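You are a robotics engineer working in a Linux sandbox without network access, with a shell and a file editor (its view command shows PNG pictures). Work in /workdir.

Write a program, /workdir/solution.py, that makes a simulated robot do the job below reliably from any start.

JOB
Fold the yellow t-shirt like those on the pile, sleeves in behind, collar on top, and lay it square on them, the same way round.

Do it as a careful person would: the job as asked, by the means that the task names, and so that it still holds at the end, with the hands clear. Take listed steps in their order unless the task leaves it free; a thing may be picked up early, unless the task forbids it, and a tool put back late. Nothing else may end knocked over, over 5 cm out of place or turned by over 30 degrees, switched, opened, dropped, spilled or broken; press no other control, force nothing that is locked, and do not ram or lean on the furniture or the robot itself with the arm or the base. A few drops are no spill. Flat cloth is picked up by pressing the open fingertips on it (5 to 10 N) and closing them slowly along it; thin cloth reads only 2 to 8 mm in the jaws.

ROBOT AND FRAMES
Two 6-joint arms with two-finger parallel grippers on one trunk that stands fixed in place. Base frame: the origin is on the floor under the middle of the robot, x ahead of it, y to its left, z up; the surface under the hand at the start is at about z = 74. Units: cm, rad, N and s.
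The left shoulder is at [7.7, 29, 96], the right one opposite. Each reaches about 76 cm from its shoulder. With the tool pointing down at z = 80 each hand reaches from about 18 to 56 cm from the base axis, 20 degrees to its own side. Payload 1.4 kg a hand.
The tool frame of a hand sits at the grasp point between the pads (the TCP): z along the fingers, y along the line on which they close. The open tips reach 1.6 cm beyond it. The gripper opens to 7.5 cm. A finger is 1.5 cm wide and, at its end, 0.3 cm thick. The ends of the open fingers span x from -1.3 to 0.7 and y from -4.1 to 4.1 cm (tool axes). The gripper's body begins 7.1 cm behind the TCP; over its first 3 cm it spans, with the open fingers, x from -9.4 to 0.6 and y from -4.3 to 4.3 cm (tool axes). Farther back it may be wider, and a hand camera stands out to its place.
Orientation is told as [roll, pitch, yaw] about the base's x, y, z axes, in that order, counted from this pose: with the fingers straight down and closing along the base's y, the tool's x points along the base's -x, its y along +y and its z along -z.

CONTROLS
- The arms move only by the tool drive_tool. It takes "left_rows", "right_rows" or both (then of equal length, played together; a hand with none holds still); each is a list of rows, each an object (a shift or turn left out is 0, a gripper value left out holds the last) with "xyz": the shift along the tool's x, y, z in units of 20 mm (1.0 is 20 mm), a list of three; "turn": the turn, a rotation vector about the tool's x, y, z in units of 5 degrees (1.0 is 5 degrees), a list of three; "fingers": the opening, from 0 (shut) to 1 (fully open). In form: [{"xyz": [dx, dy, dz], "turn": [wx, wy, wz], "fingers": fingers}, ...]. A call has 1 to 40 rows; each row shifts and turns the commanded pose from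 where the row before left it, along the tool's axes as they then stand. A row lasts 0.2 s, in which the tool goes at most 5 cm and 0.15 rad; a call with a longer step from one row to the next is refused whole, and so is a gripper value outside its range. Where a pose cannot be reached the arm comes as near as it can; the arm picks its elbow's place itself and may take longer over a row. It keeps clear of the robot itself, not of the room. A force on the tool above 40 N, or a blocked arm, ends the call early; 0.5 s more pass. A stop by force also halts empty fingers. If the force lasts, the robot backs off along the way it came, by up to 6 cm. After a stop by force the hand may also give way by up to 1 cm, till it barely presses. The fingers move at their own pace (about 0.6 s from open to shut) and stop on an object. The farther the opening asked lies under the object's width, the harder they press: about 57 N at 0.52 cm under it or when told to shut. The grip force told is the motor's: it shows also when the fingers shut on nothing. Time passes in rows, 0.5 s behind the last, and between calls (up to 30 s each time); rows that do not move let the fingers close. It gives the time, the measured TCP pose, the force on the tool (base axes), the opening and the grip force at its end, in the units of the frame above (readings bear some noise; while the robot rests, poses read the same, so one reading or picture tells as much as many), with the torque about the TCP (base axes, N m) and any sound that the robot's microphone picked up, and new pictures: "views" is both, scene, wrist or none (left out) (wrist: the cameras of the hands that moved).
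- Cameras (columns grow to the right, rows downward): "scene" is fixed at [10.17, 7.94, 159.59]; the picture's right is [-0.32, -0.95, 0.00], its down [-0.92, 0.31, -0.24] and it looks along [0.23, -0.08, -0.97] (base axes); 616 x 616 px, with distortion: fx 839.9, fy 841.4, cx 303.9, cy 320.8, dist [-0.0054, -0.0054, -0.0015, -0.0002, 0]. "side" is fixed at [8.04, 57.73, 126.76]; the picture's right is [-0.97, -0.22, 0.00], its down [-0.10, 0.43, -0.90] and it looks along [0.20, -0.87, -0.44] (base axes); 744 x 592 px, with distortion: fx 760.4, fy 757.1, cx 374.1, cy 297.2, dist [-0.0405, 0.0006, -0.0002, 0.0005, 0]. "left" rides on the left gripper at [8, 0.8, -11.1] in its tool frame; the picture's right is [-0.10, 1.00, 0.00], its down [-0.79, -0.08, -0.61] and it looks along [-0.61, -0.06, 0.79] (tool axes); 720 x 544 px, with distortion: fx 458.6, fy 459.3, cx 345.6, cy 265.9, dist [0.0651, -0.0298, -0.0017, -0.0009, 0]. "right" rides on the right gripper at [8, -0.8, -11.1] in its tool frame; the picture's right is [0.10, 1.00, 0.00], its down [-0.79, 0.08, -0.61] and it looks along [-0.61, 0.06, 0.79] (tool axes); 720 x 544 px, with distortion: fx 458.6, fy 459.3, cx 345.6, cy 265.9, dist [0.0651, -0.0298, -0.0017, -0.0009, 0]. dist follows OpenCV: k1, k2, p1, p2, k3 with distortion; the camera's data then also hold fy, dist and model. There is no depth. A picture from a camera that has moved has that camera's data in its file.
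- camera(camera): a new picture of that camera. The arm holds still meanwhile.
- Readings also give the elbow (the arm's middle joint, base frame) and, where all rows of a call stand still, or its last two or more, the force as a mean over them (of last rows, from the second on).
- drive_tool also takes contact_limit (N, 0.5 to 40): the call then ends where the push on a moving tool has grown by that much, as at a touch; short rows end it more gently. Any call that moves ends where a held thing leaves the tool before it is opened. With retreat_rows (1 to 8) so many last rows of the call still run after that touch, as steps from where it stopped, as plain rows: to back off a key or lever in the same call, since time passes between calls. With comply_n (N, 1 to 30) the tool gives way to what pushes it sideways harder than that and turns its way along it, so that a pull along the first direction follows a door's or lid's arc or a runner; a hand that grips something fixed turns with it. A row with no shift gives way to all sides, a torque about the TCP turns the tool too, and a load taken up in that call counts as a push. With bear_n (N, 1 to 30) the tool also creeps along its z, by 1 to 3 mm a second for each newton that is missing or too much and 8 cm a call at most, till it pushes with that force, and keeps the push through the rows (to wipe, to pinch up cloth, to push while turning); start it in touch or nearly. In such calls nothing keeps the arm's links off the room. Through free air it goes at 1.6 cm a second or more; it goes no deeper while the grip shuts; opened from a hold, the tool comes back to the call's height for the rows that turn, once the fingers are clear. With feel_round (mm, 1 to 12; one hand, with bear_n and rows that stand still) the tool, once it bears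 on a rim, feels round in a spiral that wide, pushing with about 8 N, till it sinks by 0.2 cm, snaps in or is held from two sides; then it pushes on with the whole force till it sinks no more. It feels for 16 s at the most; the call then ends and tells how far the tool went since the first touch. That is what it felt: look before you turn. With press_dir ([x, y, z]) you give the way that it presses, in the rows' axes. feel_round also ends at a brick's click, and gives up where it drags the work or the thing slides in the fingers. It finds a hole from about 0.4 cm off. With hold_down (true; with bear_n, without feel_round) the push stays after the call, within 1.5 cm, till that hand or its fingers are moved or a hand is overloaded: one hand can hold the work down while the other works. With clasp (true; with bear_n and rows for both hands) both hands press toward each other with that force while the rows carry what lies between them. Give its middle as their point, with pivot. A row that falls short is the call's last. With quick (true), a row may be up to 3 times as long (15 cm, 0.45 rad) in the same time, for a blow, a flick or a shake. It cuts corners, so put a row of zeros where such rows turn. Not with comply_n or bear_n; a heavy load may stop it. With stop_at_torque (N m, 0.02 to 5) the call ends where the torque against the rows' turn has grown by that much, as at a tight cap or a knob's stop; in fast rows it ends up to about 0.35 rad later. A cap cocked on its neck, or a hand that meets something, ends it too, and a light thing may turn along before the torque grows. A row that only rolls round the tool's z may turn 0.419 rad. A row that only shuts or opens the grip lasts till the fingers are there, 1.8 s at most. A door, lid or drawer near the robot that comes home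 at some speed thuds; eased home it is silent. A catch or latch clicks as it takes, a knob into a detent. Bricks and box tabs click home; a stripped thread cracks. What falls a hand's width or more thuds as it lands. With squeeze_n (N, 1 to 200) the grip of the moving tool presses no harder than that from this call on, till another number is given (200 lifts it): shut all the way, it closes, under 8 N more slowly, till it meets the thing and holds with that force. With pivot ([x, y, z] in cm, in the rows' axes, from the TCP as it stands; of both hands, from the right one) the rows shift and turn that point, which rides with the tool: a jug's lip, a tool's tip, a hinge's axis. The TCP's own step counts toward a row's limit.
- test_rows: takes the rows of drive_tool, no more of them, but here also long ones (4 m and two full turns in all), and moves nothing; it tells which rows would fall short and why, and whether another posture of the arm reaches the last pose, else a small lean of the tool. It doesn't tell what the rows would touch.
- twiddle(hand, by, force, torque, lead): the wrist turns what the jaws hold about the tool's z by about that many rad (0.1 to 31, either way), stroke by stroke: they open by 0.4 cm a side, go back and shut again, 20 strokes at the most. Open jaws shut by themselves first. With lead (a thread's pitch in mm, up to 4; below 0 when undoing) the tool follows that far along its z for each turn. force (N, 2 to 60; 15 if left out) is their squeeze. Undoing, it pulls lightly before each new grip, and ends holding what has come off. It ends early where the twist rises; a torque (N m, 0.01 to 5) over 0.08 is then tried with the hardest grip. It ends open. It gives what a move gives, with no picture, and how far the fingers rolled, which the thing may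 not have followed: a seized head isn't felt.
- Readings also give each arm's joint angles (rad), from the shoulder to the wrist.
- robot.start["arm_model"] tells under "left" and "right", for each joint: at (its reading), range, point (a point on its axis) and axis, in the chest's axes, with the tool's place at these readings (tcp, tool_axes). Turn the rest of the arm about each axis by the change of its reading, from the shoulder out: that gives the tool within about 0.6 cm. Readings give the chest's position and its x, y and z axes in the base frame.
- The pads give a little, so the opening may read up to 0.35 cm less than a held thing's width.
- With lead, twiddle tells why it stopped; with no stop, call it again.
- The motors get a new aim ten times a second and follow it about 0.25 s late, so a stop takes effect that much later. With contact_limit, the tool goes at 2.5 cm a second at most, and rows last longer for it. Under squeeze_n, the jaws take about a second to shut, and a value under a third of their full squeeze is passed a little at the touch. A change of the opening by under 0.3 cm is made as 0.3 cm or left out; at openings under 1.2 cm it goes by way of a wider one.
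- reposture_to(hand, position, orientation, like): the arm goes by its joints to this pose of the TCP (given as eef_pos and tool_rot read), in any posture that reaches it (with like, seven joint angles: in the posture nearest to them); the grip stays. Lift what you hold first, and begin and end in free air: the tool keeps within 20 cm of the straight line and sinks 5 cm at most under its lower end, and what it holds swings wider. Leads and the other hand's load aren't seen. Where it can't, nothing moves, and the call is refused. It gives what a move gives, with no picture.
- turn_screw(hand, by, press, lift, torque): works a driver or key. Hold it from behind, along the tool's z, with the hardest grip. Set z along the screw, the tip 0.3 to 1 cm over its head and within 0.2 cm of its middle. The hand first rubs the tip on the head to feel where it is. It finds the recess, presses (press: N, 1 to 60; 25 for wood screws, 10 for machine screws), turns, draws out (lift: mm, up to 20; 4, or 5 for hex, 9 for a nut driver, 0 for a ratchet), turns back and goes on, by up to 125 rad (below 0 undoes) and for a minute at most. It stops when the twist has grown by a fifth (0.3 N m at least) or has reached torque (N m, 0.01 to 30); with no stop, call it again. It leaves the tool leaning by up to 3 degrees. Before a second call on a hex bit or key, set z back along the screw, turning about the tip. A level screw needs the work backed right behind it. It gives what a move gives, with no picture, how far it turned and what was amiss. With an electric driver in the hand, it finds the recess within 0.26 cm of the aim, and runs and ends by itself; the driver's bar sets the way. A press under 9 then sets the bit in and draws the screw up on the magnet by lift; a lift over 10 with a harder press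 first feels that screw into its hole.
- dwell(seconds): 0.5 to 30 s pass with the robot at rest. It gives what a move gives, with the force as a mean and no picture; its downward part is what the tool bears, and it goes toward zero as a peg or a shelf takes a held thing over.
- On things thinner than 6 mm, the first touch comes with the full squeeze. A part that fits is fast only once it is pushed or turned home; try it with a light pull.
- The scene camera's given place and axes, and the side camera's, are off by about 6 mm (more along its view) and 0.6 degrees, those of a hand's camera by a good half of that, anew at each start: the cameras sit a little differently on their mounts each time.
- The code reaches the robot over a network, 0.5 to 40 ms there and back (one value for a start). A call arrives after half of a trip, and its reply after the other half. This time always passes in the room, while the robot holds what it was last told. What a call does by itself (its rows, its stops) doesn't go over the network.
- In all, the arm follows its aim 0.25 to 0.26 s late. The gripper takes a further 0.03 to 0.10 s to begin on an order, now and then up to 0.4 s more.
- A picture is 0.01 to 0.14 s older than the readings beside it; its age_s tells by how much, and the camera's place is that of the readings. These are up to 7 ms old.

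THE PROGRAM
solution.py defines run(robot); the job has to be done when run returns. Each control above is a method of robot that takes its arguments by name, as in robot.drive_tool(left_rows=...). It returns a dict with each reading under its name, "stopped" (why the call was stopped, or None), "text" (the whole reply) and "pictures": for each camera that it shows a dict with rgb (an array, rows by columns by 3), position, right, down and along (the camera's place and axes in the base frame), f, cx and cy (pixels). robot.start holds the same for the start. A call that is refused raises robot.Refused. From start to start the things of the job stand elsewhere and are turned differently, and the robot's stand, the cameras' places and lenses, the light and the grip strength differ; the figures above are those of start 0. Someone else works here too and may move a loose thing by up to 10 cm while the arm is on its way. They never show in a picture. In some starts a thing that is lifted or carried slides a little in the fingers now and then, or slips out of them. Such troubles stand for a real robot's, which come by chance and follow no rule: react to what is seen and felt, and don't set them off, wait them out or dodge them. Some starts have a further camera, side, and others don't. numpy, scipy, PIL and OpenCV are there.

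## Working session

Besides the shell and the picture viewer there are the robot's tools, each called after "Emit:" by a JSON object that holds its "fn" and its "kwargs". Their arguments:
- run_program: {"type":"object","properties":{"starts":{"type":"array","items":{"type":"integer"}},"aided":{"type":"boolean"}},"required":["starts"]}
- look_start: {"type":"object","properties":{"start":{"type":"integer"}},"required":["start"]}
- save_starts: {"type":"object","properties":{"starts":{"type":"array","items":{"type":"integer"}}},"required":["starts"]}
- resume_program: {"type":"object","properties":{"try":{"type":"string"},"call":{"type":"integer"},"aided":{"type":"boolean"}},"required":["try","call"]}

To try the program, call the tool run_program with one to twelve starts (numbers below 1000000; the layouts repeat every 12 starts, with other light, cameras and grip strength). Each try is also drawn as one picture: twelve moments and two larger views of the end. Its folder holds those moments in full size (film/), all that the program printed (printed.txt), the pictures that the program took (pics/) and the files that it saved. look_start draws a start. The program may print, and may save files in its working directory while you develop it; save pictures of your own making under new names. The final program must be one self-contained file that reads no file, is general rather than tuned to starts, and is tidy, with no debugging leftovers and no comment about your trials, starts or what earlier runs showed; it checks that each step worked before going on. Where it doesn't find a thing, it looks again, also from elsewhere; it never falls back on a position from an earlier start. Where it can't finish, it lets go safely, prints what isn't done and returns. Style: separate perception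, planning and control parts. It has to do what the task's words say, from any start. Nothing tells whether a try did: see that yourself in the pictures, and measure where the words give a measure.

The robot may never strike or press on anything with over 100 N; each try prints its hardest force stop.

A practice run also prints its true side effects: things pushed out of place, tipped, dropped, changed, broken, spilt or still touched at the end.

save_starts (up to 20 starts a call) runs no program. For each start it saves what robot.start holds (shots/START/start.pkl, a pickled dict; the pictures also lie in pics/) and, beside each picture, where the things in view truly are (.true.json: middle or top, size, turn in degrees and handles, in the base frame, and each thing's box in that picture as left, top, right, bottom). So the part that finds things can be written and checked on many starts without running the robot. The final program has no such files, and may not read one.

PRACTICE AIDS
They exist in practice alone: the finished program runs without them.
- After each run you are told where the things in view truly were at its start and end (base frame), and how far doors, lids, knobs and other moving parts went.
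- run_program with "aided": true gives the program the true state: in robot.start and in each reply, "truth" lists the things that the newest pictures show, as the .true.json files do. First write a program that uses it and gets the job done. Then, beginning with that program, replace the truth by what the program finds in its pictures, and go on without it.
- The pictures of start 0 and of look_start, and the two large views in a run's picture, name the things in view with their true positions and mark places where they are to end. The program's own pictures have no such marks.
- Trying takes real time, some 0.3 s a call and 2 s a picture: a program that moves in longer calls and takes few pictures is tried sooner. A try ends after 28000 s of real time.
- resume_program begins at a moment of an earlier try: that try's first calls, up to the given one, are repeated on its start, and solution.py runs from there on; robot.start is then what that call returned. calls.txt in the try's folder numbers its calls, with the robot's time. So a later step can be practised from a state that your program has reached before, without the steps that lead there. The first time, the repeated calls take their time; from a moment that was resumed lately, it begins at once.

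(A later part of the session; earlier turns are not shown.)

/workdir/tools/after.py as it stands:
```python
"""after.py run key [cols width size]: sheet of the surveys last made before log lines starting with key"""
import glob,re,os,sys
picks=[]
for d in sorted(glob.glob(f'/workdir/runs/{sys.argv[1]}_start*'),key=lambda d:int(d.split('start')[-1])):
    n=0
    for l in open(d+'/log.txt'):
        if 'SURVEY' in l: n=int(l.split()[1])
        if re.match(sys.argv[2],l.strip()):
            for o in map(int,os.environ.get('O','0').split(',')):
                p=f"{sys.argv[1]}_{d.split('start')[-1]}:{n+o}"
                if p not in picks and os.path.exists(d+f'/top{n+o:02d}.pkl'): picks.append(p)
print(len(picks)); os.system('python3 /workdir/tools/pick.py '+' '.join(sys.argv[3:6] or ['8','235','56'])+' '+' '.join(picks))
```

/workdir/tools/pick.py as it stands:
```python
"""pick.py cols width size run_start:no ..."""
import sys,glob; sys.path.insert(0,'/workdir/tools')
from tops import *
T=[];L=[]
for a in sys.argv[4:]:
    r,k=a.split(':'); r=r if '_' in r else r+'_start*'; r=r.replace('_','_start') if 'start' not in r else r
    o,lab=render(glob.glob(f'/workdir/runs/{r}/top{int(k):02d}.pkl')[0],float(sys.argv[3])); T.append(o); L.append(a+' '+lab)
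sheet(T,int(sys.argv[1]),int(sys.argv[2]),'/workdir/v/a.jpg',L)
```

View /workdir/v/a.jpg

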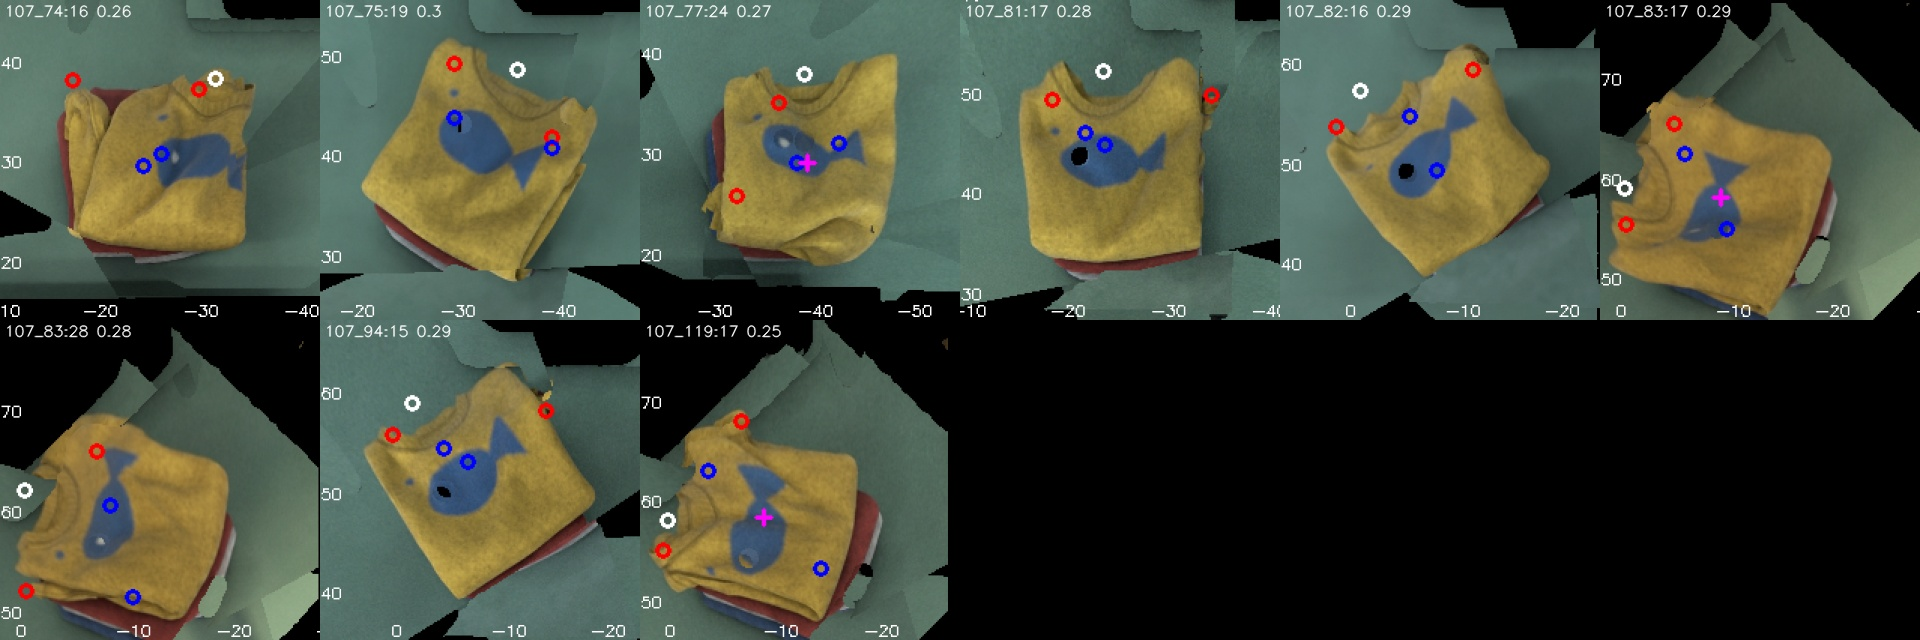

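```bash
cd /workdir && for s in 83 119 82 94 74; do echo "=== $s"; awk '/PACKET/{p=1} /FINAL/{if(p)print; p=0} p' runs/107_start$s/log.txt | grep -E "PACKET|overhang|pinch|HELD|FINAL|weak|violation|l:.*r:.*w0\.|w0\..*r:" | cut -c1-200; grep PILE runs/107_start$s/log.txt | cut -c1-80; done; python3 tools/after.py 107 'PACKET' 7 275 34
```

```text
=== 83
  PACKET (50.2,18.5,9) size [18.7 18.7] h1.5 fill 0.92 stray 0.4 [0.1 1. ]
  overhang [0.6 0.8] bites [4.4 4.6]
  pinch {'left': (array([53.3, 23.9]), 0.0, array([  2., -14.])), 'right': (array([54.8, 14.4]), -6.0, array([46., 18.]))} 0.86
  HELD [0.87, 0.53] 12.0
t=578.3 (76s) l:[ 47.4 -16.5 95.3] e[-0.3 0. -0.6] 1.5d F[-0. -1. 1.] w0.8 r:[ 58.4 -22.3 95.1] e[-0.2 -0.1 -0.7] 1.2d F[-4. -0. -1.] w0.49  
t=582.3 (38s) l:[55. -3.3 82.1] e[-0. -0.3 -0.4] 1.4d F[-4. 2. 2.] w0.8 r:[65.6 -8.7 81.9] e[-0.1 -0.3 -0.6] 0.4d F[-4. -1. 0.] w0.49  
  FINAL (57.7,-9.0,73) size [19.  18.7] h7.5 fill 0.93 stray 0.5 [-0.1  1.1] 10.0 edges 2.9 [0.3 0. ]
  PACKET (49.1,16.8,24) size [19.  17.5] h1.5 fill 0.85 stray 0.6 [ 1.  -0.6]
  overhang [ 1.4 -0.2] bites [4.8 3.4]
  pinch {'left': (array([51. , 22.3]), 0.0, array([  6., -13.])), 'right': (array([55. , 13.6]), -26.0, array([47., 14.]))} 1.62
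  HELD [0.58, 0.59] 12.0
t=975.0 (54s) l:[ 48.7 -16.8 95.7] e[-0.3 0.2 -0.6] 0.9d F[ 1. -1. 1.] w0.56 r:[ 59.7 -22.4 94.8] e[-0.1 -0. -0.7] 0.4d F[-3. 1. -1.] w0.56  
t=978.9 (27s) l:[56. -3.6 81.8] e[ 0. -0.4 -0.2] 0.9d F[-0. 0. 3.] w0.56 r:[66.6 -8.4 81.4] e[-0.2 0. -0.6] 0.5d F[-6. -2. 2.] w0.56  
  FINAL (59.4,-9.7,76) size [19.  18.7] h8.0 fill 0.86 stray 0.3 [-0.1 -0.5] 12.0 edges 2.6 [ 1.6 -0.2]
  PILE (59.0,-9.4,63) size [18.4 17.1] h4.5 fill 0.95 stray 0.2
  PILE (58.7,-9.4,63) size [18.  16.9] h5.0 fill 0.94 stray 0.2
  PILE (59.0,-9.3,64) size [18.5 17.1] h4.5 fill 0.94 stray 0.3
=== 119
  PACKET (48.4,17.6,15) size [18.8 16.8] h1.5 fill 0.94 stray 0.4 [-0.3  0.7]
  overhang [-0.1  0.2] bites [3.6 3.8]
  pinch {'left': (array([51. , 23.1]), 0.0, array([  4., -14.])), 'right': (array([53.4, 13.8]), -6.0, array([38., 22.]))} 0.76
  weak right 0.35
  weak right 0.35
  HELD [0.7, 0.19] 12.0
  violation 0.15
t=673.4 (62s) l:[ 48.9 -16.1 94.8] e[ 0.1 0.2 -0.6] 2.0d F[ 0. -1. 1.] w0.67 r:[ 59.7 -21.4 96. ] e[ 0.3 0.5 -0.3] 0.7d F[-5. 0. -1.] w0.19  
t=677.4 (33s) l:[55.4 -3.2 81.8] e[ 0.1 -0.3 -0.2] 1.1d F[-0. -0. 2.] w0.64 r:[66.2 -8.3 81.3] e[ 0.1 -0.1 -0.7] 1.5d F[-6. -1. 0.] w0.19  
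  FINAL (59.0,-8.4,76) size [18.3 17.9] h7.5 fill 0.86 stray 0.7 [0.8 0.2] 12.0 edges 3.0 [-0.1  1. ]
  PILE (58.8,-9.4,64) size [18.5 17.1] h4.5 fill 0.94 stray 0.3
  PILE (58.8,-9.1,64) size [18.7 17.1] h4.5 fill 0.94 stray 0.3
=== 82
  PACKET (51.4,16.7,0) size [20.  17.8] h1.5 fill 0.90 stray 0.4 [ 0.3 -0.1]
  overhang [-1.7  1.6] bites [3.1 4.7]
  pinch {'left': (array([55.9, 22.4]), 11.0, array([  8., -13.])), 'right': (array([55.9, 12.8]), -26.0, array([49., -6.]))} 4.74
  violation 0.33
  HELD [0.53, 0.81] 12.0
t=512.8 (81s) l:[36.9 -7.8 97.3] e[-0.5 -0.1 -0.5] 1.7d F[-1. 3. -1.] w0.49 r:[ 43.5 -17.9 95.9] e[-0.  0.1 -0.7] 1.8d F[ 1. 0. -1.] w0.75  
t=516.8 (42s) l:[51.4 0.7 81.7] e[-0.3 0.2 -0.6] 0.8d F[-3. 1. 2.] w0.49 r:[57.2 -9.9 82.2] e[-0.6 -0. -0.3] 1.4d F[-2. -1. 1.] w0.75  
  FINAL (50.2,-8.6,34) size [17.4 18.5] h9.0 fill 0.89 stray 0.4 [-1.2 -0.3] 4.0 edges 2.3 [1.5 0.9]
  PILE (50.9,-8.1,30) size [18.1 16.5] h5.5 fill 0.94 stray 0.3
  PILE (51.1,-7.7,30) size [18.3 16.7] h5.0 fill 0.94 stray 0.3
=== 94
  PACKET (49.6,19.4,355) size [19.2 18. ] h1.5 fill 0.92 stray 0.5 [-0.2  0.6]
  overhang [ 0.4 -0.1] bites [4.3 3.9]
  pinch {'left': (array([54.1, 23.6]), 1.0, array([  5., -15.])), 'right': (array([53.2, 14. ]), -5.0, array([37.,  9.]))} 0.6
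  HELD [0.7, 0.73] 12.0
t=512.9 (79s) l:[38.5 -8.3 96.7] e[ 0.1 -0.1 -0.7] 0.6d F[-3. 4. -1.] w0.68 r:[ 44.4 -18.6 96.1] e[ 0.1 0. -0.7] 1.1d F[ 2. 1. -0.] w0.7  
t=517.0 (36s) l:[52. -0.2 82.6] e[-0.1 0.4 -0.4] 0.9d F[-0. -0. 0.] w0.68 r:[ 58.2 -10.8 83.8] e[0.3 0.2 0.6] 1.5d F[-4. -1. -0.] w0.7  
  FINAL (51.7,-8.1,32) size [17.7 18.3] h8.5 fill 0.91 stray 0.7 [ 0.4 -0.7] 3.0 edges 1.5 [0.9 1.1]
  PILE (51.2,-7.9,30) size [18.  16.6] h5.5 fill 0.94 stray 0.2
  PILE (51.1,-7.7,29) size [18.1 16.6] h5.5 fill 0.94 stray 0.2
=== 74
  PACKET (47.3,13.6,0) size [18.3 19. ] h1.5 fill 0.92 stray 0.2 [-0.9 -2.5]
  overhang [0.8 0.5] bites [4.8 4.5]
  pinch {'left': (array([50.9, 18.3]), 0.0, array([  0., -14.])), 'right': (array([50.9,  8.7]), -3.0, array([24., 14.]))} 0.25
  weak left 0.3
  weak left 0.19
  HELD [0.16, 0.78] 12.0
  violation 0.28
t=606.9 (78s) l:[ 20.2 -19.9 95.5] e[ 0.3 -0.3 -0.6] 0.5d F[-0. 3. -2.] w0.16 r:[ 20.6 -31.9 95.3] e[ 0.1 -0.2 -0.7] 0.9d F[ 0. -0. -3.] w0.72  
t=610.9 (33s) l:[ 34.7 -18.5 81.7] e[ 0.1 0.3 -0.6] 1.2d F[-3. 3. 0.] w0.16 r:[ 34.5 -30.9 81.8] e[-0.5 -0.1 -0.5] 1.9d F[-2. -0. 1.] w0.72  
  violation 2.22
  violation 6.14
  violation 7.44
  violation 0.94
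  FINAL (30.0,-26.3,2) size [17.5 18.2] h8.0 fill 0.87 stray 0.5 [-1.  -1.4] -1.0 edges 1.7 [ 0.3 -3.7]
  PILE (31.0,-24.8,6) size [18.7 17.3] h5.0 fill 0.93 stray 0.4
  PILE (31.0,-24.8,3) size [18.5 17.1] h5.0 fill 0.94 stray 0.3
12
```

View /workdir/v/a.jpg

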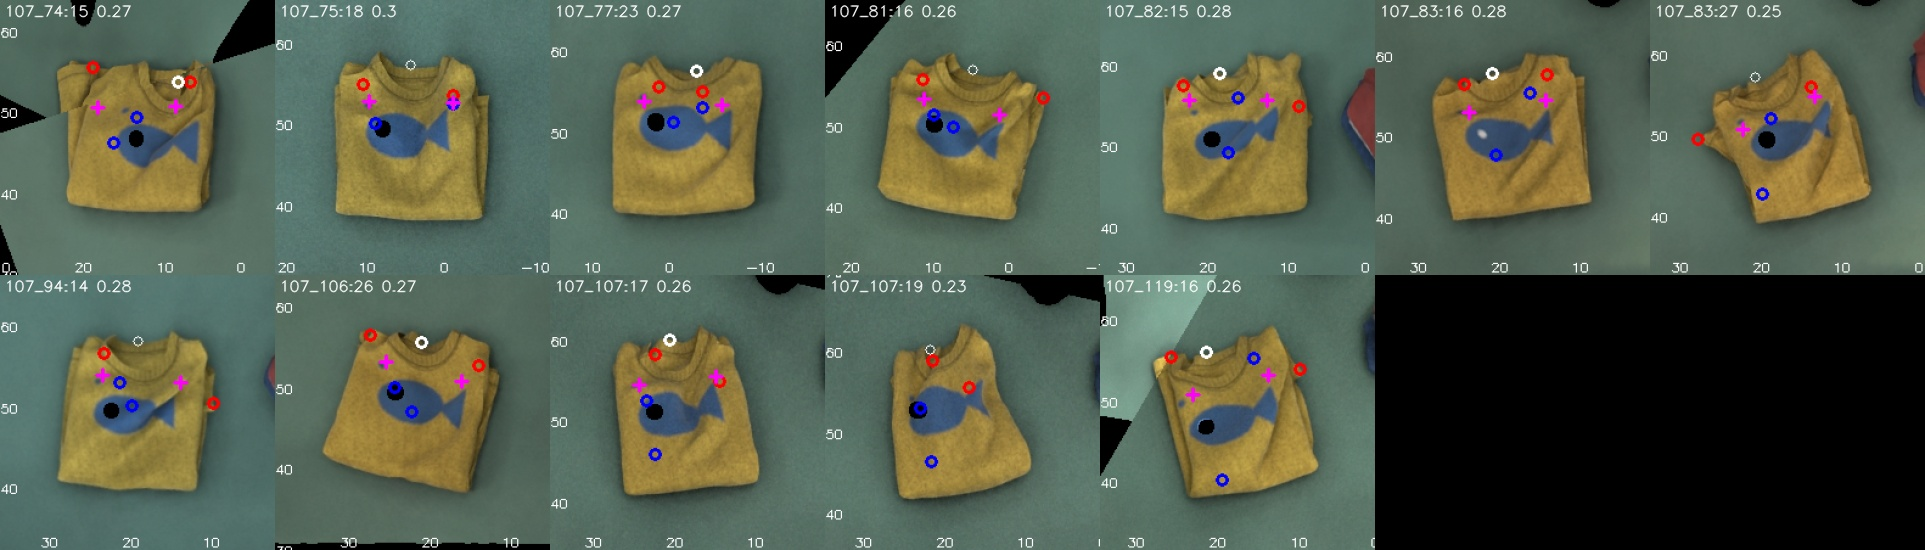

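```bash
cd /workdir && cat src/c3_pile.py
```

```text
# ======================================================================================
# Perception: folded shirts
# ======================================================================================

ROUNDING = 1.0       # the shirts of the pile measure so much less than their size, as their edges are round


@dataclass
class Packet(Frame):
    """The rectangle round a folded shirt, headed from its middle to its collar; height is that of its outline."""
    size: np.ndarray
    height: float
    filled: float = 1.0      # the share of the rectangle that the cloth covers
    stray: float = 0.0       # how far cloth sticks out of it

    @classmethod
    def around(cls, top, turn):
        """The tightest rectangle round the cloth, headed about that way."""
        def box(angle):
            frame = Frame(top.centre, angle)
            edge = frame.to_local(top.edge)
            low, high = np.percentile(edge, [3, 97], axis=0)
            return cls(frame.to_table((low + high) / 2), angle, high - low, top.height,
                       top.area / np.prod(high - low), np.maximum(edge - high, low - edge).max())
        return max(map(box, turn + np.radians(np.arange(-45, 45))), key=lambda packet: packet.filled)

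    def corners(self, margin=0.0):
        return self.to_table((self.size / 2 + margin) * np.array([(1, 1), (1, -1), (-1, -1), (-1, 1)]))


@dataclass
class Hem(Frame):
    """The end of the strip that is left when the sides are folded in: its middle, headed outward, and its width."""
    width: float

    def seen_in(self, view):
        """Corrects this guess by those of the edges that the view shows against bare table."""
        grid = Grid.around(self.origin, 18, 0.15)
        classes = view.from_above(grid, 0.6)[0]

        def edge(frame, starts, toward, guess):
            steps = guess + np.arange(-6, 7, 0.15)
            lines = grid.read(classes, frame.to_table(np.array(starts)[:, None] + np.outer(steps, toward)))
            ends = (lines[:, :-5] == YELLOW) & (lines[:, 1:-4] != YELLOW) & (lines[:, 5:] == TABLE)
            found = [steps[1:-4][end][-1] for end in ends if end.any()]
            return np.median(found) if len(found) > 1 else guess

        end = edge(self, [(0, aside) for aside in range(-5, 6)], (1, 0), 0.0)
        left, right = (edge(self, [(end - back, 0) for back in range(3, 8)], (0, side), self.width / 2) for side in (1, -1))
        return Hem(self.to_table((end, (left - right) / 2)), self.turn, left + right)


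def find_patch(views, colour, height, allowed):
    """Roughly where most views show that colour, among the allowed cells of the room; None where they do not."""
    grid, votes = Room.GRID, 0
    for view in views:
        steep = unit(view.position - above(grid.points(), height))[..., 2] > 0.4
        votes = votes + (ndimage.binary_opening(view.from_above(grid, height)[0] == colour) & steep & allowed)
    patch = largest_part(votes > 0.25 * votes.max())
    return grid.place(np.argwhere(patch).mean(0)) if grid.area(patch) > 30 else None


def top_of_stack(views, colour, near):
    """The top view of a folded shirt at an unknown height: that at which views from several sides agree."""
    coarse = Grid.around(near, 22, 0.3)

    def discord(height):
        classes = np.array([view.from_above(coarse, height)[0] for view in views])
        cloth, bare = (classes == colour).any(0), ((classes != colour) & (classes > UNKNOWN)).any(0)
        return (cloth & bare).sum() / (cloth.sum() + 1)

    heights = np.arange(1.0, 14.0, 0.5)
    top = TopView(Grid.around(near, 24, 0.15), heights[np.argmin([discord(height) for height in heights])], colour)
    for view in views:
        top.add(view)
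    return top.finish()


def uncovered(top):
    """How far the pile's top shirt shows beside the shirt that lies on it."""
    return -top.depth[ndimage.binary_opening(top.classes == RED, iterations=3)].min(initial=0.0)


def collar_evidence(top, packet):
    """How much darker than the rest the seams make the place where that packet would have its collar."""
    local = packet.to_local(top.points)
    inner = top.grid.read(top.depth, top.points) > 1.0
    neck = length(local - [packet.size[0] / 2 - 1, 0]) < 5.5
    seams = np.minimum(top.grid.read(top.pattern, top.points), 0) ** 2
    return seams[inner & neck].mean() / (seams[inner & ~neck].mean() + 1e-6)


def pile_in(top):
    """The pile's top shirt, headed to its collar."""
    square = Packet.around(top, 0.0)
    return max((Packet.around(top, square.turn + quarter * np.pi / 2) for quarter in range(4)),
               key=lambda packet: collar_evidence(top, packet))
```

```bash
cd /workdir; ls; wc -l src/*; cat src/h_job.py
```

```text
dev
exp
pics
runs
shots
solution.py
src
src_old
src_v10
src_v2
src_v3
src_v4
src_v5
src_v6
src_v7
src_v8
start0
tools
v
   280 src/a_geometry.py
   182 src/b_cameras.py
   138 src/c1_scene.py
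   181 src/c2_shirt.py
    99 src/c3_pile.py
   240 src/d_motion.py
   429 src/e_tasks.py
   149 src/f_control.py
   310 src/g_skills.py
   301 src/h_job.py
  2309 total


# ======================================================================================
# The job
# ======================================================================================

class Job:
    """Each step looks at the shirt, checks the step before it, acts, and returns the step that comes next."""

    MAX_STEPS = 120
    LAST_ROUND = 1800    # s; from then on the shirt is not unfolded again
    LAST_LAY = 2050      # s; from then on it is not spread any further
    PATIENCE = 12        # after so many lays that have not led to a flat shirt, spreading begins afresh

    def __init__(self, robot):
        self.start, self.refused = robot.start, robot.Refused
        self.start = start_of(robot)  # DEV
        models = {hand: ArmModel(self.start, hand) for hand in HANDS}
        self.room = Room()
        planner = MotionPlanner(models, self.room)
        self.arms = Arms(robot, planner, Calibration(models))
        self.eyes = Eyes(self.arms, self.room)
        self.hands = Hands(self.arms, self.eyes)
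        self.grasps, self.sites, self.recogniser = Grasps(planner), Sites(planner), Recogniser()
        self.lays = []           # the names of the lays since the last trouble
        self.lane = None         # of the last lay
        self.flaps = 0           # so many side folds since the shirt lay flat
        self.expected = None     # how the shirt is to lie when it is flat
        self.hem = None          # where it lay as the shoulders were folded over it
        self.refusals = Counter()
        self.trouble = "the shirt would not lie flat"      # the last one
        self.done = False

    def run(self):
        """Takes step after step. Between steps the hands hold nothing."""
        step, misses = self.get_bearings, 0
        step = restore(self) or step  # DEV
        for _ in range(self.MAX_STEPS):
            if checkpoint(self, step): return  # DEV
            try:
                step, misses = step(), 0
            except (Trouble, ValueError, self.refused) as trouble:
                log("  TROUBLE", trouble, __import__("traceback").format_exc() if isinstance(trouble, ValueError) else "")  # DEV
                self.trouble = str(trouble)
                self.grasps.failed += [(hand, pinch.place) for hand, pinch in self.hands.tried.items()]
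                misses = misses + 1 if isinstance(trouble, Missed) else 0
                if not 0 < misses < 3:
                    self.let_go()
                    step = self.spread if self.room.pile else self.get_bearings
            if step is None or step == self.spread and self.arms.time() > self.LAST_LAY:
                break
        with suppress(Trouble, self.refused):
            self.eyes.park()

    @property
    def last_round(self):
        return self.arms.time() > self.LAST_ROUND

    def passes(self, check, *faults):
        """Faults are 1 at their limits. Each refusal makes that check a little milder, so the job comes to an end."""
        passed = max(faults) < 1 + 0.1 * self.refusals[check]
        self.refusals[check] += not passed
        return passed

    def let_go(self):
        """After trouble: cloth that still hangs from a hand is laid on the table."""
        hanging = [hand for hand in self.hands.held if self.arms.opening(hand) > Hands.EMPTY
                   and self.arms.tip(hand)[2] > TABLE_Z + 10]
        with suppress(Trouble, self.refused):
            self.hands.release([hand for hand in HANDS if hand not in hanging[:1]])
            if hanging:
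                self.lays = []
                self.eyes.park([OTHER[hanging[0]]])
                self.lay_by_one_hand(BY_ONE_TIP, self.arms.tip(hanging[0])[:2])
        with suppress(Trouble, self.refused):
            self.hands.release()

    def get_bearings(self):
        views = [View(name, picture) for name, picture in self.start["pictures"].items()]
        for view in views:
            self.room.add(view)
        self.room.update()
        views = self.eyes.calibrate(self.eyes.survey(2.0).centre) + self.eyes.scan_table()
        self.find_pile(find_patch(views, RED, 5.0, self.room.heights < TABLE_Z + Room.WALL))
        return self.spread

    def find_pile(self, near):
        if near is None:
            raise Trouble("the pile is not in sight")
        self.room.pile = pile_in(self.eyes.survey_stack(RED, near))
        self.room.update()
        log("  PILE", show(self.room.pile))  # DEV

    # Spreading the shirt out, face down with its collar toward the robot

    def best_hang(self, top, layout, yoke, earlier):
        """The hang that leads soonest to a flat shirt, with its grasp; earlier are the lays before it, the last first."""
        grasp = self.grasps.for_hang(top, SHOULDER_HANG, yoke) if earlier[:1] != [SHOULDER_HANG.name] else None
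        options = [(0.7 * grasp.cost, SHOULDER_HANG, grasp)] if grasp else []
        for hang in OTHER_HANGS if len(earlier) < self.PATIENCE else ():
            grasp = self.grasps.for_hang(top, hang, layout)
            if grasp and earlier[:3].count(hang.name) < 2:
                lane_cost = self.sites.lane(hang.lay(), HANDS, hang.width)[1]
                cost = hang.detour + 0.7 * grasp.cost + 0.2 * lane_cost + 1.5 * earlier[:2].count(hang.name)
                if lane_cost < CRAMPED:
                    options.append((cost, hang, grasp))
        return min(options, key=lambda option: option[0])[1:] if options else None

    def best_corner(self, top, layout):
        """The grasp and the lay that bring the ends of a diagonal to their own sides, its cuff nearer to the middle."""
        aside = self.sites.lane(BY_BOTH_ENDS, HANDS, 45)[0].origin[1]
        options = []
        for diagonal, detour in zip(DIAGONALS, (-0.15 * aside, 0.15 * aside)):
            for spot, lay in zip(diagonal, BY_CORNER.values()):
                for hand in HANDS:
                    grasp = self.grasps.corner(top, layout, spot, hand)
                    if grasp.cost < AWKWARD:
                        options.append((grasp.cost + detour + 0.5 * self.sites.lane(lay, [hand], 0)[1], grasp, lay))
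                        log("  corner", spot.point, hand, round(grasp.cost, 1), round(options[-1][0], 1))  # DEV
        return min(options, key=lambda option: option[0])[1:] if options else None

    def spread(self, top=None, known=None):
        """Makes the one lay that suits how the shirt lies; each opens it farther. Its layout may be known."""
        top = top or self.eyes.survey(0.6 if self.lane else 2.0)
        layout, yoke = self.recogniser.recognise(top, laid_face_up=self.lays[-2:] == ["corner", "ends"])
        layout = known or layout
        earlier = list(takewhile(lambda name: name != "tip", reversed(self.lays)))
        stretched_out = self.lays[-1:] in (["tip"], ["corner"])
        hang = self.best_hang(top, layout, yoke, earlier)
        if hang:
            return self.hang(top, *hang)
        if self.lays[-2:] == ["tip"] * 2 or earlier[:1] == ["corner"]:
            grasp = self.grasps.ends(top, self.lane.axis)
            log("  ENDS", round(grasp.gap, 1), round(grasp.cost, 1))  # DEV
            if grasp.cost < AWKWARD and grasp.gap > 28:
                return self.lay_by_both_hands(top, grasp, BY_BOTH_ENDS, 45)
        corner = layout and "corner" not in earlier[:2] and len(earlier) < self.PATIENCE and self.best_corner(top, layout)
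        if corner:
            self.hands.take(top, corner[0])
            return self.lay_by_one_hand(corner[1], corner[0].frame.origin)
        if earlier and not stretched_out and earlier.count("apex") < 2:
            grasp = self.grasps.apex(top, self.lane.axis)
            log("  APEX", round(grasp.gap, 1), round(grasp.cost, 1))  # DEV
            if grasp.cost < AWKWARD and grasp.gap > 14 and self.sites.lane(BY_APEX, HANDS, grasp.gap + 3)[1] < 1.6 * CRAMPED:
                return self.lay_by_both_hands(top, grasp, BY_APEX, grasp.gap + 3)
        hand_costs = {hand: self.sites.lane(BY_ONE_TIP, [hand], 0)[1] for hand in HANDS}
        grasp = self.grasps.tip(top, self.lane.origin if stretched_out else top.centre,
                                {hand: cost - min(hand_costs.values()) for hand, cost in hand_costs.items()})
        self.hands.take(top, grasp)
        return self.lay_by_one_hand(BY_ONE_TIP, grasp.frame.origin)

    def lay_by_one_hand(self, lay, place):
        """The point that hung lowest comes to lie at the lane's far end; it is mostly a corner."""
        self.lane, self.hands.gap = self.sites.lane(lay, self.hands.held, 0)[0], 0.0
        log("  LAY", lay.name, show(self.lane))  # DEV
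        self.hands.lift(lay, Frame(place, 0.0), self.lane)
        return self.lay_down(lay)

    def lay_by_both_hands(self, top, grasp, lay, width):
        """Where the cloth turns out to be of another width, it gets another lane, or is laid slack."""
        lane, cost = self.sites.lane(lay, HANDS, width)
        log("  LAY", lay.name, show(lane), round(cost, 1))  # DEV
        self.hands.take(top, grasp)
        self.hands.lift(lay, grasp.frame, lane)
        self.lane = lane
        if abs(self.hands.gap - width) > 4:
            lane, cost = self.sites.lane(lay, HANDS, self.hands.gap)
            log("  RELANE", show(lane), round(cost, 1))  # DEV
            if cost < 2 * CRAMPED:
                self.lane = lane
            else:
                self.hands.gap = min(self.hands.gap, width + 2)
        return self.lay_down(lay)

    def lay_down(self, lay):
        self.hands.lay(lay, self.lane)
        self.lays.append(lay.name)
        self.hands.tried, self.grasps.failed = {}, []
        return self.spread

    def hang(self, top, hang, grasp):
        self.lay_by_both_hands(top, grasp, hang.lay(), hang.width)
        if hang.detour:
            return self.spread
        self.expected = Layout(self.lane.to_table(hang.laid(np.zeros(2))), self.lane.turn + np.pi, np.zeros((0, 2)))
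        return self.check_flat

    def check_flat(self):
        top = self.eyes.survey()
        body = self.expected.fitted(top, sleeves=False).fitted(top, sleeves=False)
        cloth = body.to_local(top.points)
        sleeves = [np.sum(side * cloth[:, 1] > Shirt.HEM[1] + 1) * top.grid.step ** 2 for side in (1, -1)]
        log("  FLAT", show(body), np.round(sleeves), top.print_at)  # DEV
        if min(sleeves) < 10 or top.print_at is not None or not self.passes("flat", body.misfit / 0.5):
            return self.lay_again(top, body)
        self.expected, self.flaps = body, 0
        self.lays = []
        return self.fold_sides(top)

    def lay_again(self, top, body):
        """Hanging by the shoulders once more mostly smooths the shirt, unless its collar has turned over."""
        yoke = Yoke.near(top, self.expected.to_table(Shirt.NECK), self.expected.turn)
        reach = np.ptp(self.expected.to_local(top.outline)[:, 0])
        log("  AGAIN", round(yoke.misfit, 2), round(reach, 1))  # DEV
        worth_it = reach > 35.0 and yoke.misfit < 0.6 and self.lays[-3:] != [SHOULDER_HANG.name] * 3
        grasp = self.grasps.for_hang(top, SHOULDER_HANG, yoke if worth_it and yoke.face < 0 else None)
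        return self.hang(top, SHOULDER_HANG, grasp) if grasp else self.spread(top, body if top.area > 800 and body.face < 0 else None)

    # Folding

    def fold_sides(self, top=None):
        top, body = top or self.eyes.survey(), self.expected
        flap = flap_due(top, body)
        log("  WIDTHS", widths(body.to_local(top.outline)))  # DEV
        if flap is None:
            return self.fold_in_half(top)
        if self.flaps >= 7:
            raise Trouble("the sides do not stay folded in")
        log("  FLAP", flap.spot.point, round(flap.line, 1), type(flap).__name__)  # DEV
        pinch = flap.pinch(top, body)
        self.hands.take(top, self.grasps.either_hand(pinch))
        self.hands.turn_over(flap.stations(body, pinch), flap.side * left_of(body.axis))
        self.flaps += 1
        return self.fold_sides

    def fold_in_half(self, top):
        """Takes the shoulders over to the hem: the sleeves end inside, and the collar on top, away from the robot."""
        strip = Packet.around(top, self.expected.turn)
        log("  STRIP", show(strip))  # DEV
        faults = *np.abs(strip.size - (37.5, 16.8)) / 2.4, (1 - strip.filled) / 0.14
        if not self.passes("strip", *faults) and not self.last_round:
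            raise Trouble("the sides are not folded in neatly")
        grasp = self.grasps.strip_shoulders(top, strip)
        lane = Frame(grasp.frame.origin, strip.turn + np.pi)
        held = strip.to_local(lane.origin)
        self.hands.take(top, grasp, lane, tension=1.5)
        draw = np.clip(lane.origin[0] - NEAREST - 6.0, 0, 10)
        self.hands.fold_along(lane, lifting_path(draw))
        guess = Hem(strip.to_table((HEM_DRAW + draw - strip.size[0] / 2, 0)), lane.turn, strip.size[1])
        self.hem = guess.seen_in(self.arms.view("scene"))
        log("  HALVE", show(lane), "held", held, "hem", guess.to_local(self.hem.origin), round(self.hem.width, 1))  # DEV
        self.hands.fold_along(Frame(self.hem.to_table((0, -held[1] - SETTLING)), lane.turn),
                              halving_path(held[0] - strip.size[0] / 2 + OVERHANG))
        self.hands.release(away_from=self.hem.to_table((-30, 0)))
        return self.lay_on_pile

    # Laying the folded shirt on the pile

    def lay_on_pile(self):
        """Takes the packet by its sides, and lays it on the pile from its fold on."""
        self.find_pile(self.room.pile.origin)
        top = self.eyes.survey(1.5)
        packet, pile = Packet.around(top, self.hem.turn), self.room.pile
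        log("  PACKET", show(packet), top.print_at is not None and packet.to_local(top.print_at))  # DEV
        faults = *np.abs(packet.size - pile.size - ROUNDING) / 2.3, (1 - packet.filled) / 0.16
        if top.print_at is None or not self.passes("packet", *faults) and not self.last_round:
            raise Trouble("the shirt is not folded neatly")
        grasp = self.grasps.packet_sides(top, packet, self.hem, pile.turn)
        self.hands.take(top, grasp, tension=2.4, firm=0.42)
        held = packet.to_local(grasp.frame.origin)
        drop, level = held[0] + packet.size[0] / 2 + 0.5, pile.height + 1.0
        lane = Frame(pile.to_table(held - [drop - 0.2, 0]), pile.turn)
        raising, lowering = raising_path(level + drop + 3), lowering_path(drop, level)
        ahead, height, pitch = raising[-1]
        start = Frame(grasp.frame.to_table((ahead, 0)), grasp.frame.turn)
        end = Frame(lane.to_table((lowering[0][0], 0)), lane.turn)
        self.hands.bear([(grasp.frame, *point) for point in raising]
                        + [(start.toward(end, part), 0, height, pitch) for part in (0.33, 0.67, 1)], 2.5)
        self.hands.bear([(lane, *point) for point in lowering], 2.0)
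        self.hands.release(away_from=lane.to_table((drop, 0)), sweep=3.0)
        return self.inspect

    def inspect(self):
        """Ends the job where the shirt lies neatly on the pile; else it is taken off again."""
        pile = self.room.pile
        top = self.eyes.survey_stack(YELLOW, pile.origin)
        packet = Packet.around(top, pile.turn)
        edges = np.abs(np.abs(pile.to_local(packet.corners())) - (pile.size + (0, ROUNDING)) / 2)
        log("  FINAL", show(packet), pile.to_local(packet.origin), np.degrees(wrap(packet.turn - pile.turn)).round(1), "edges", edges.max().round(1), top.print_at is not None and packet.to_local(top.print_at))  # DEV
        if CFG.get('again'): return self.take_off_pile(top)  # DEV
        log("  UNCOVERED", round(uncovered(top), 1)); snap(self.arms)  # DEV
        faults = edges.max() / 2.5, (1 - packet.filled) / 0.15, packet.stray / 1.5, uncovered(top) / 3.5
        self.done = top.print_at is not None and self.passes("final", *faults)
        self.trouble = "its edges do not match the pile's"
        return None if self.done or self.last_round else self.take_off_pile(top)

    def take_off_pile(self, top):
        pile = self.room.pile
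        place = top.points[length(top.points - (top.centre + pile.origin) / 2).argmin()]
        grasp = self.grasps.either_hand(Pinch(place, left_of(pile.axis), 4.5, pile.height + 3.0, 0.0, floor=pile.height))
        self.hands.take(top, grasp)
        self.hands.carry([(grasp.frame, 0, pile.height + 28)], 2.5)
        self.lays = []
        return self.lay_by_one_hand(BY_ONE_TIP, place)


def run(robot):
    job = Job(robot)
    job.run()
    if not job.done:
        print("Not done: the shirt does not lie neatly folded on the pile. The last trouble:", job.trouble)
```

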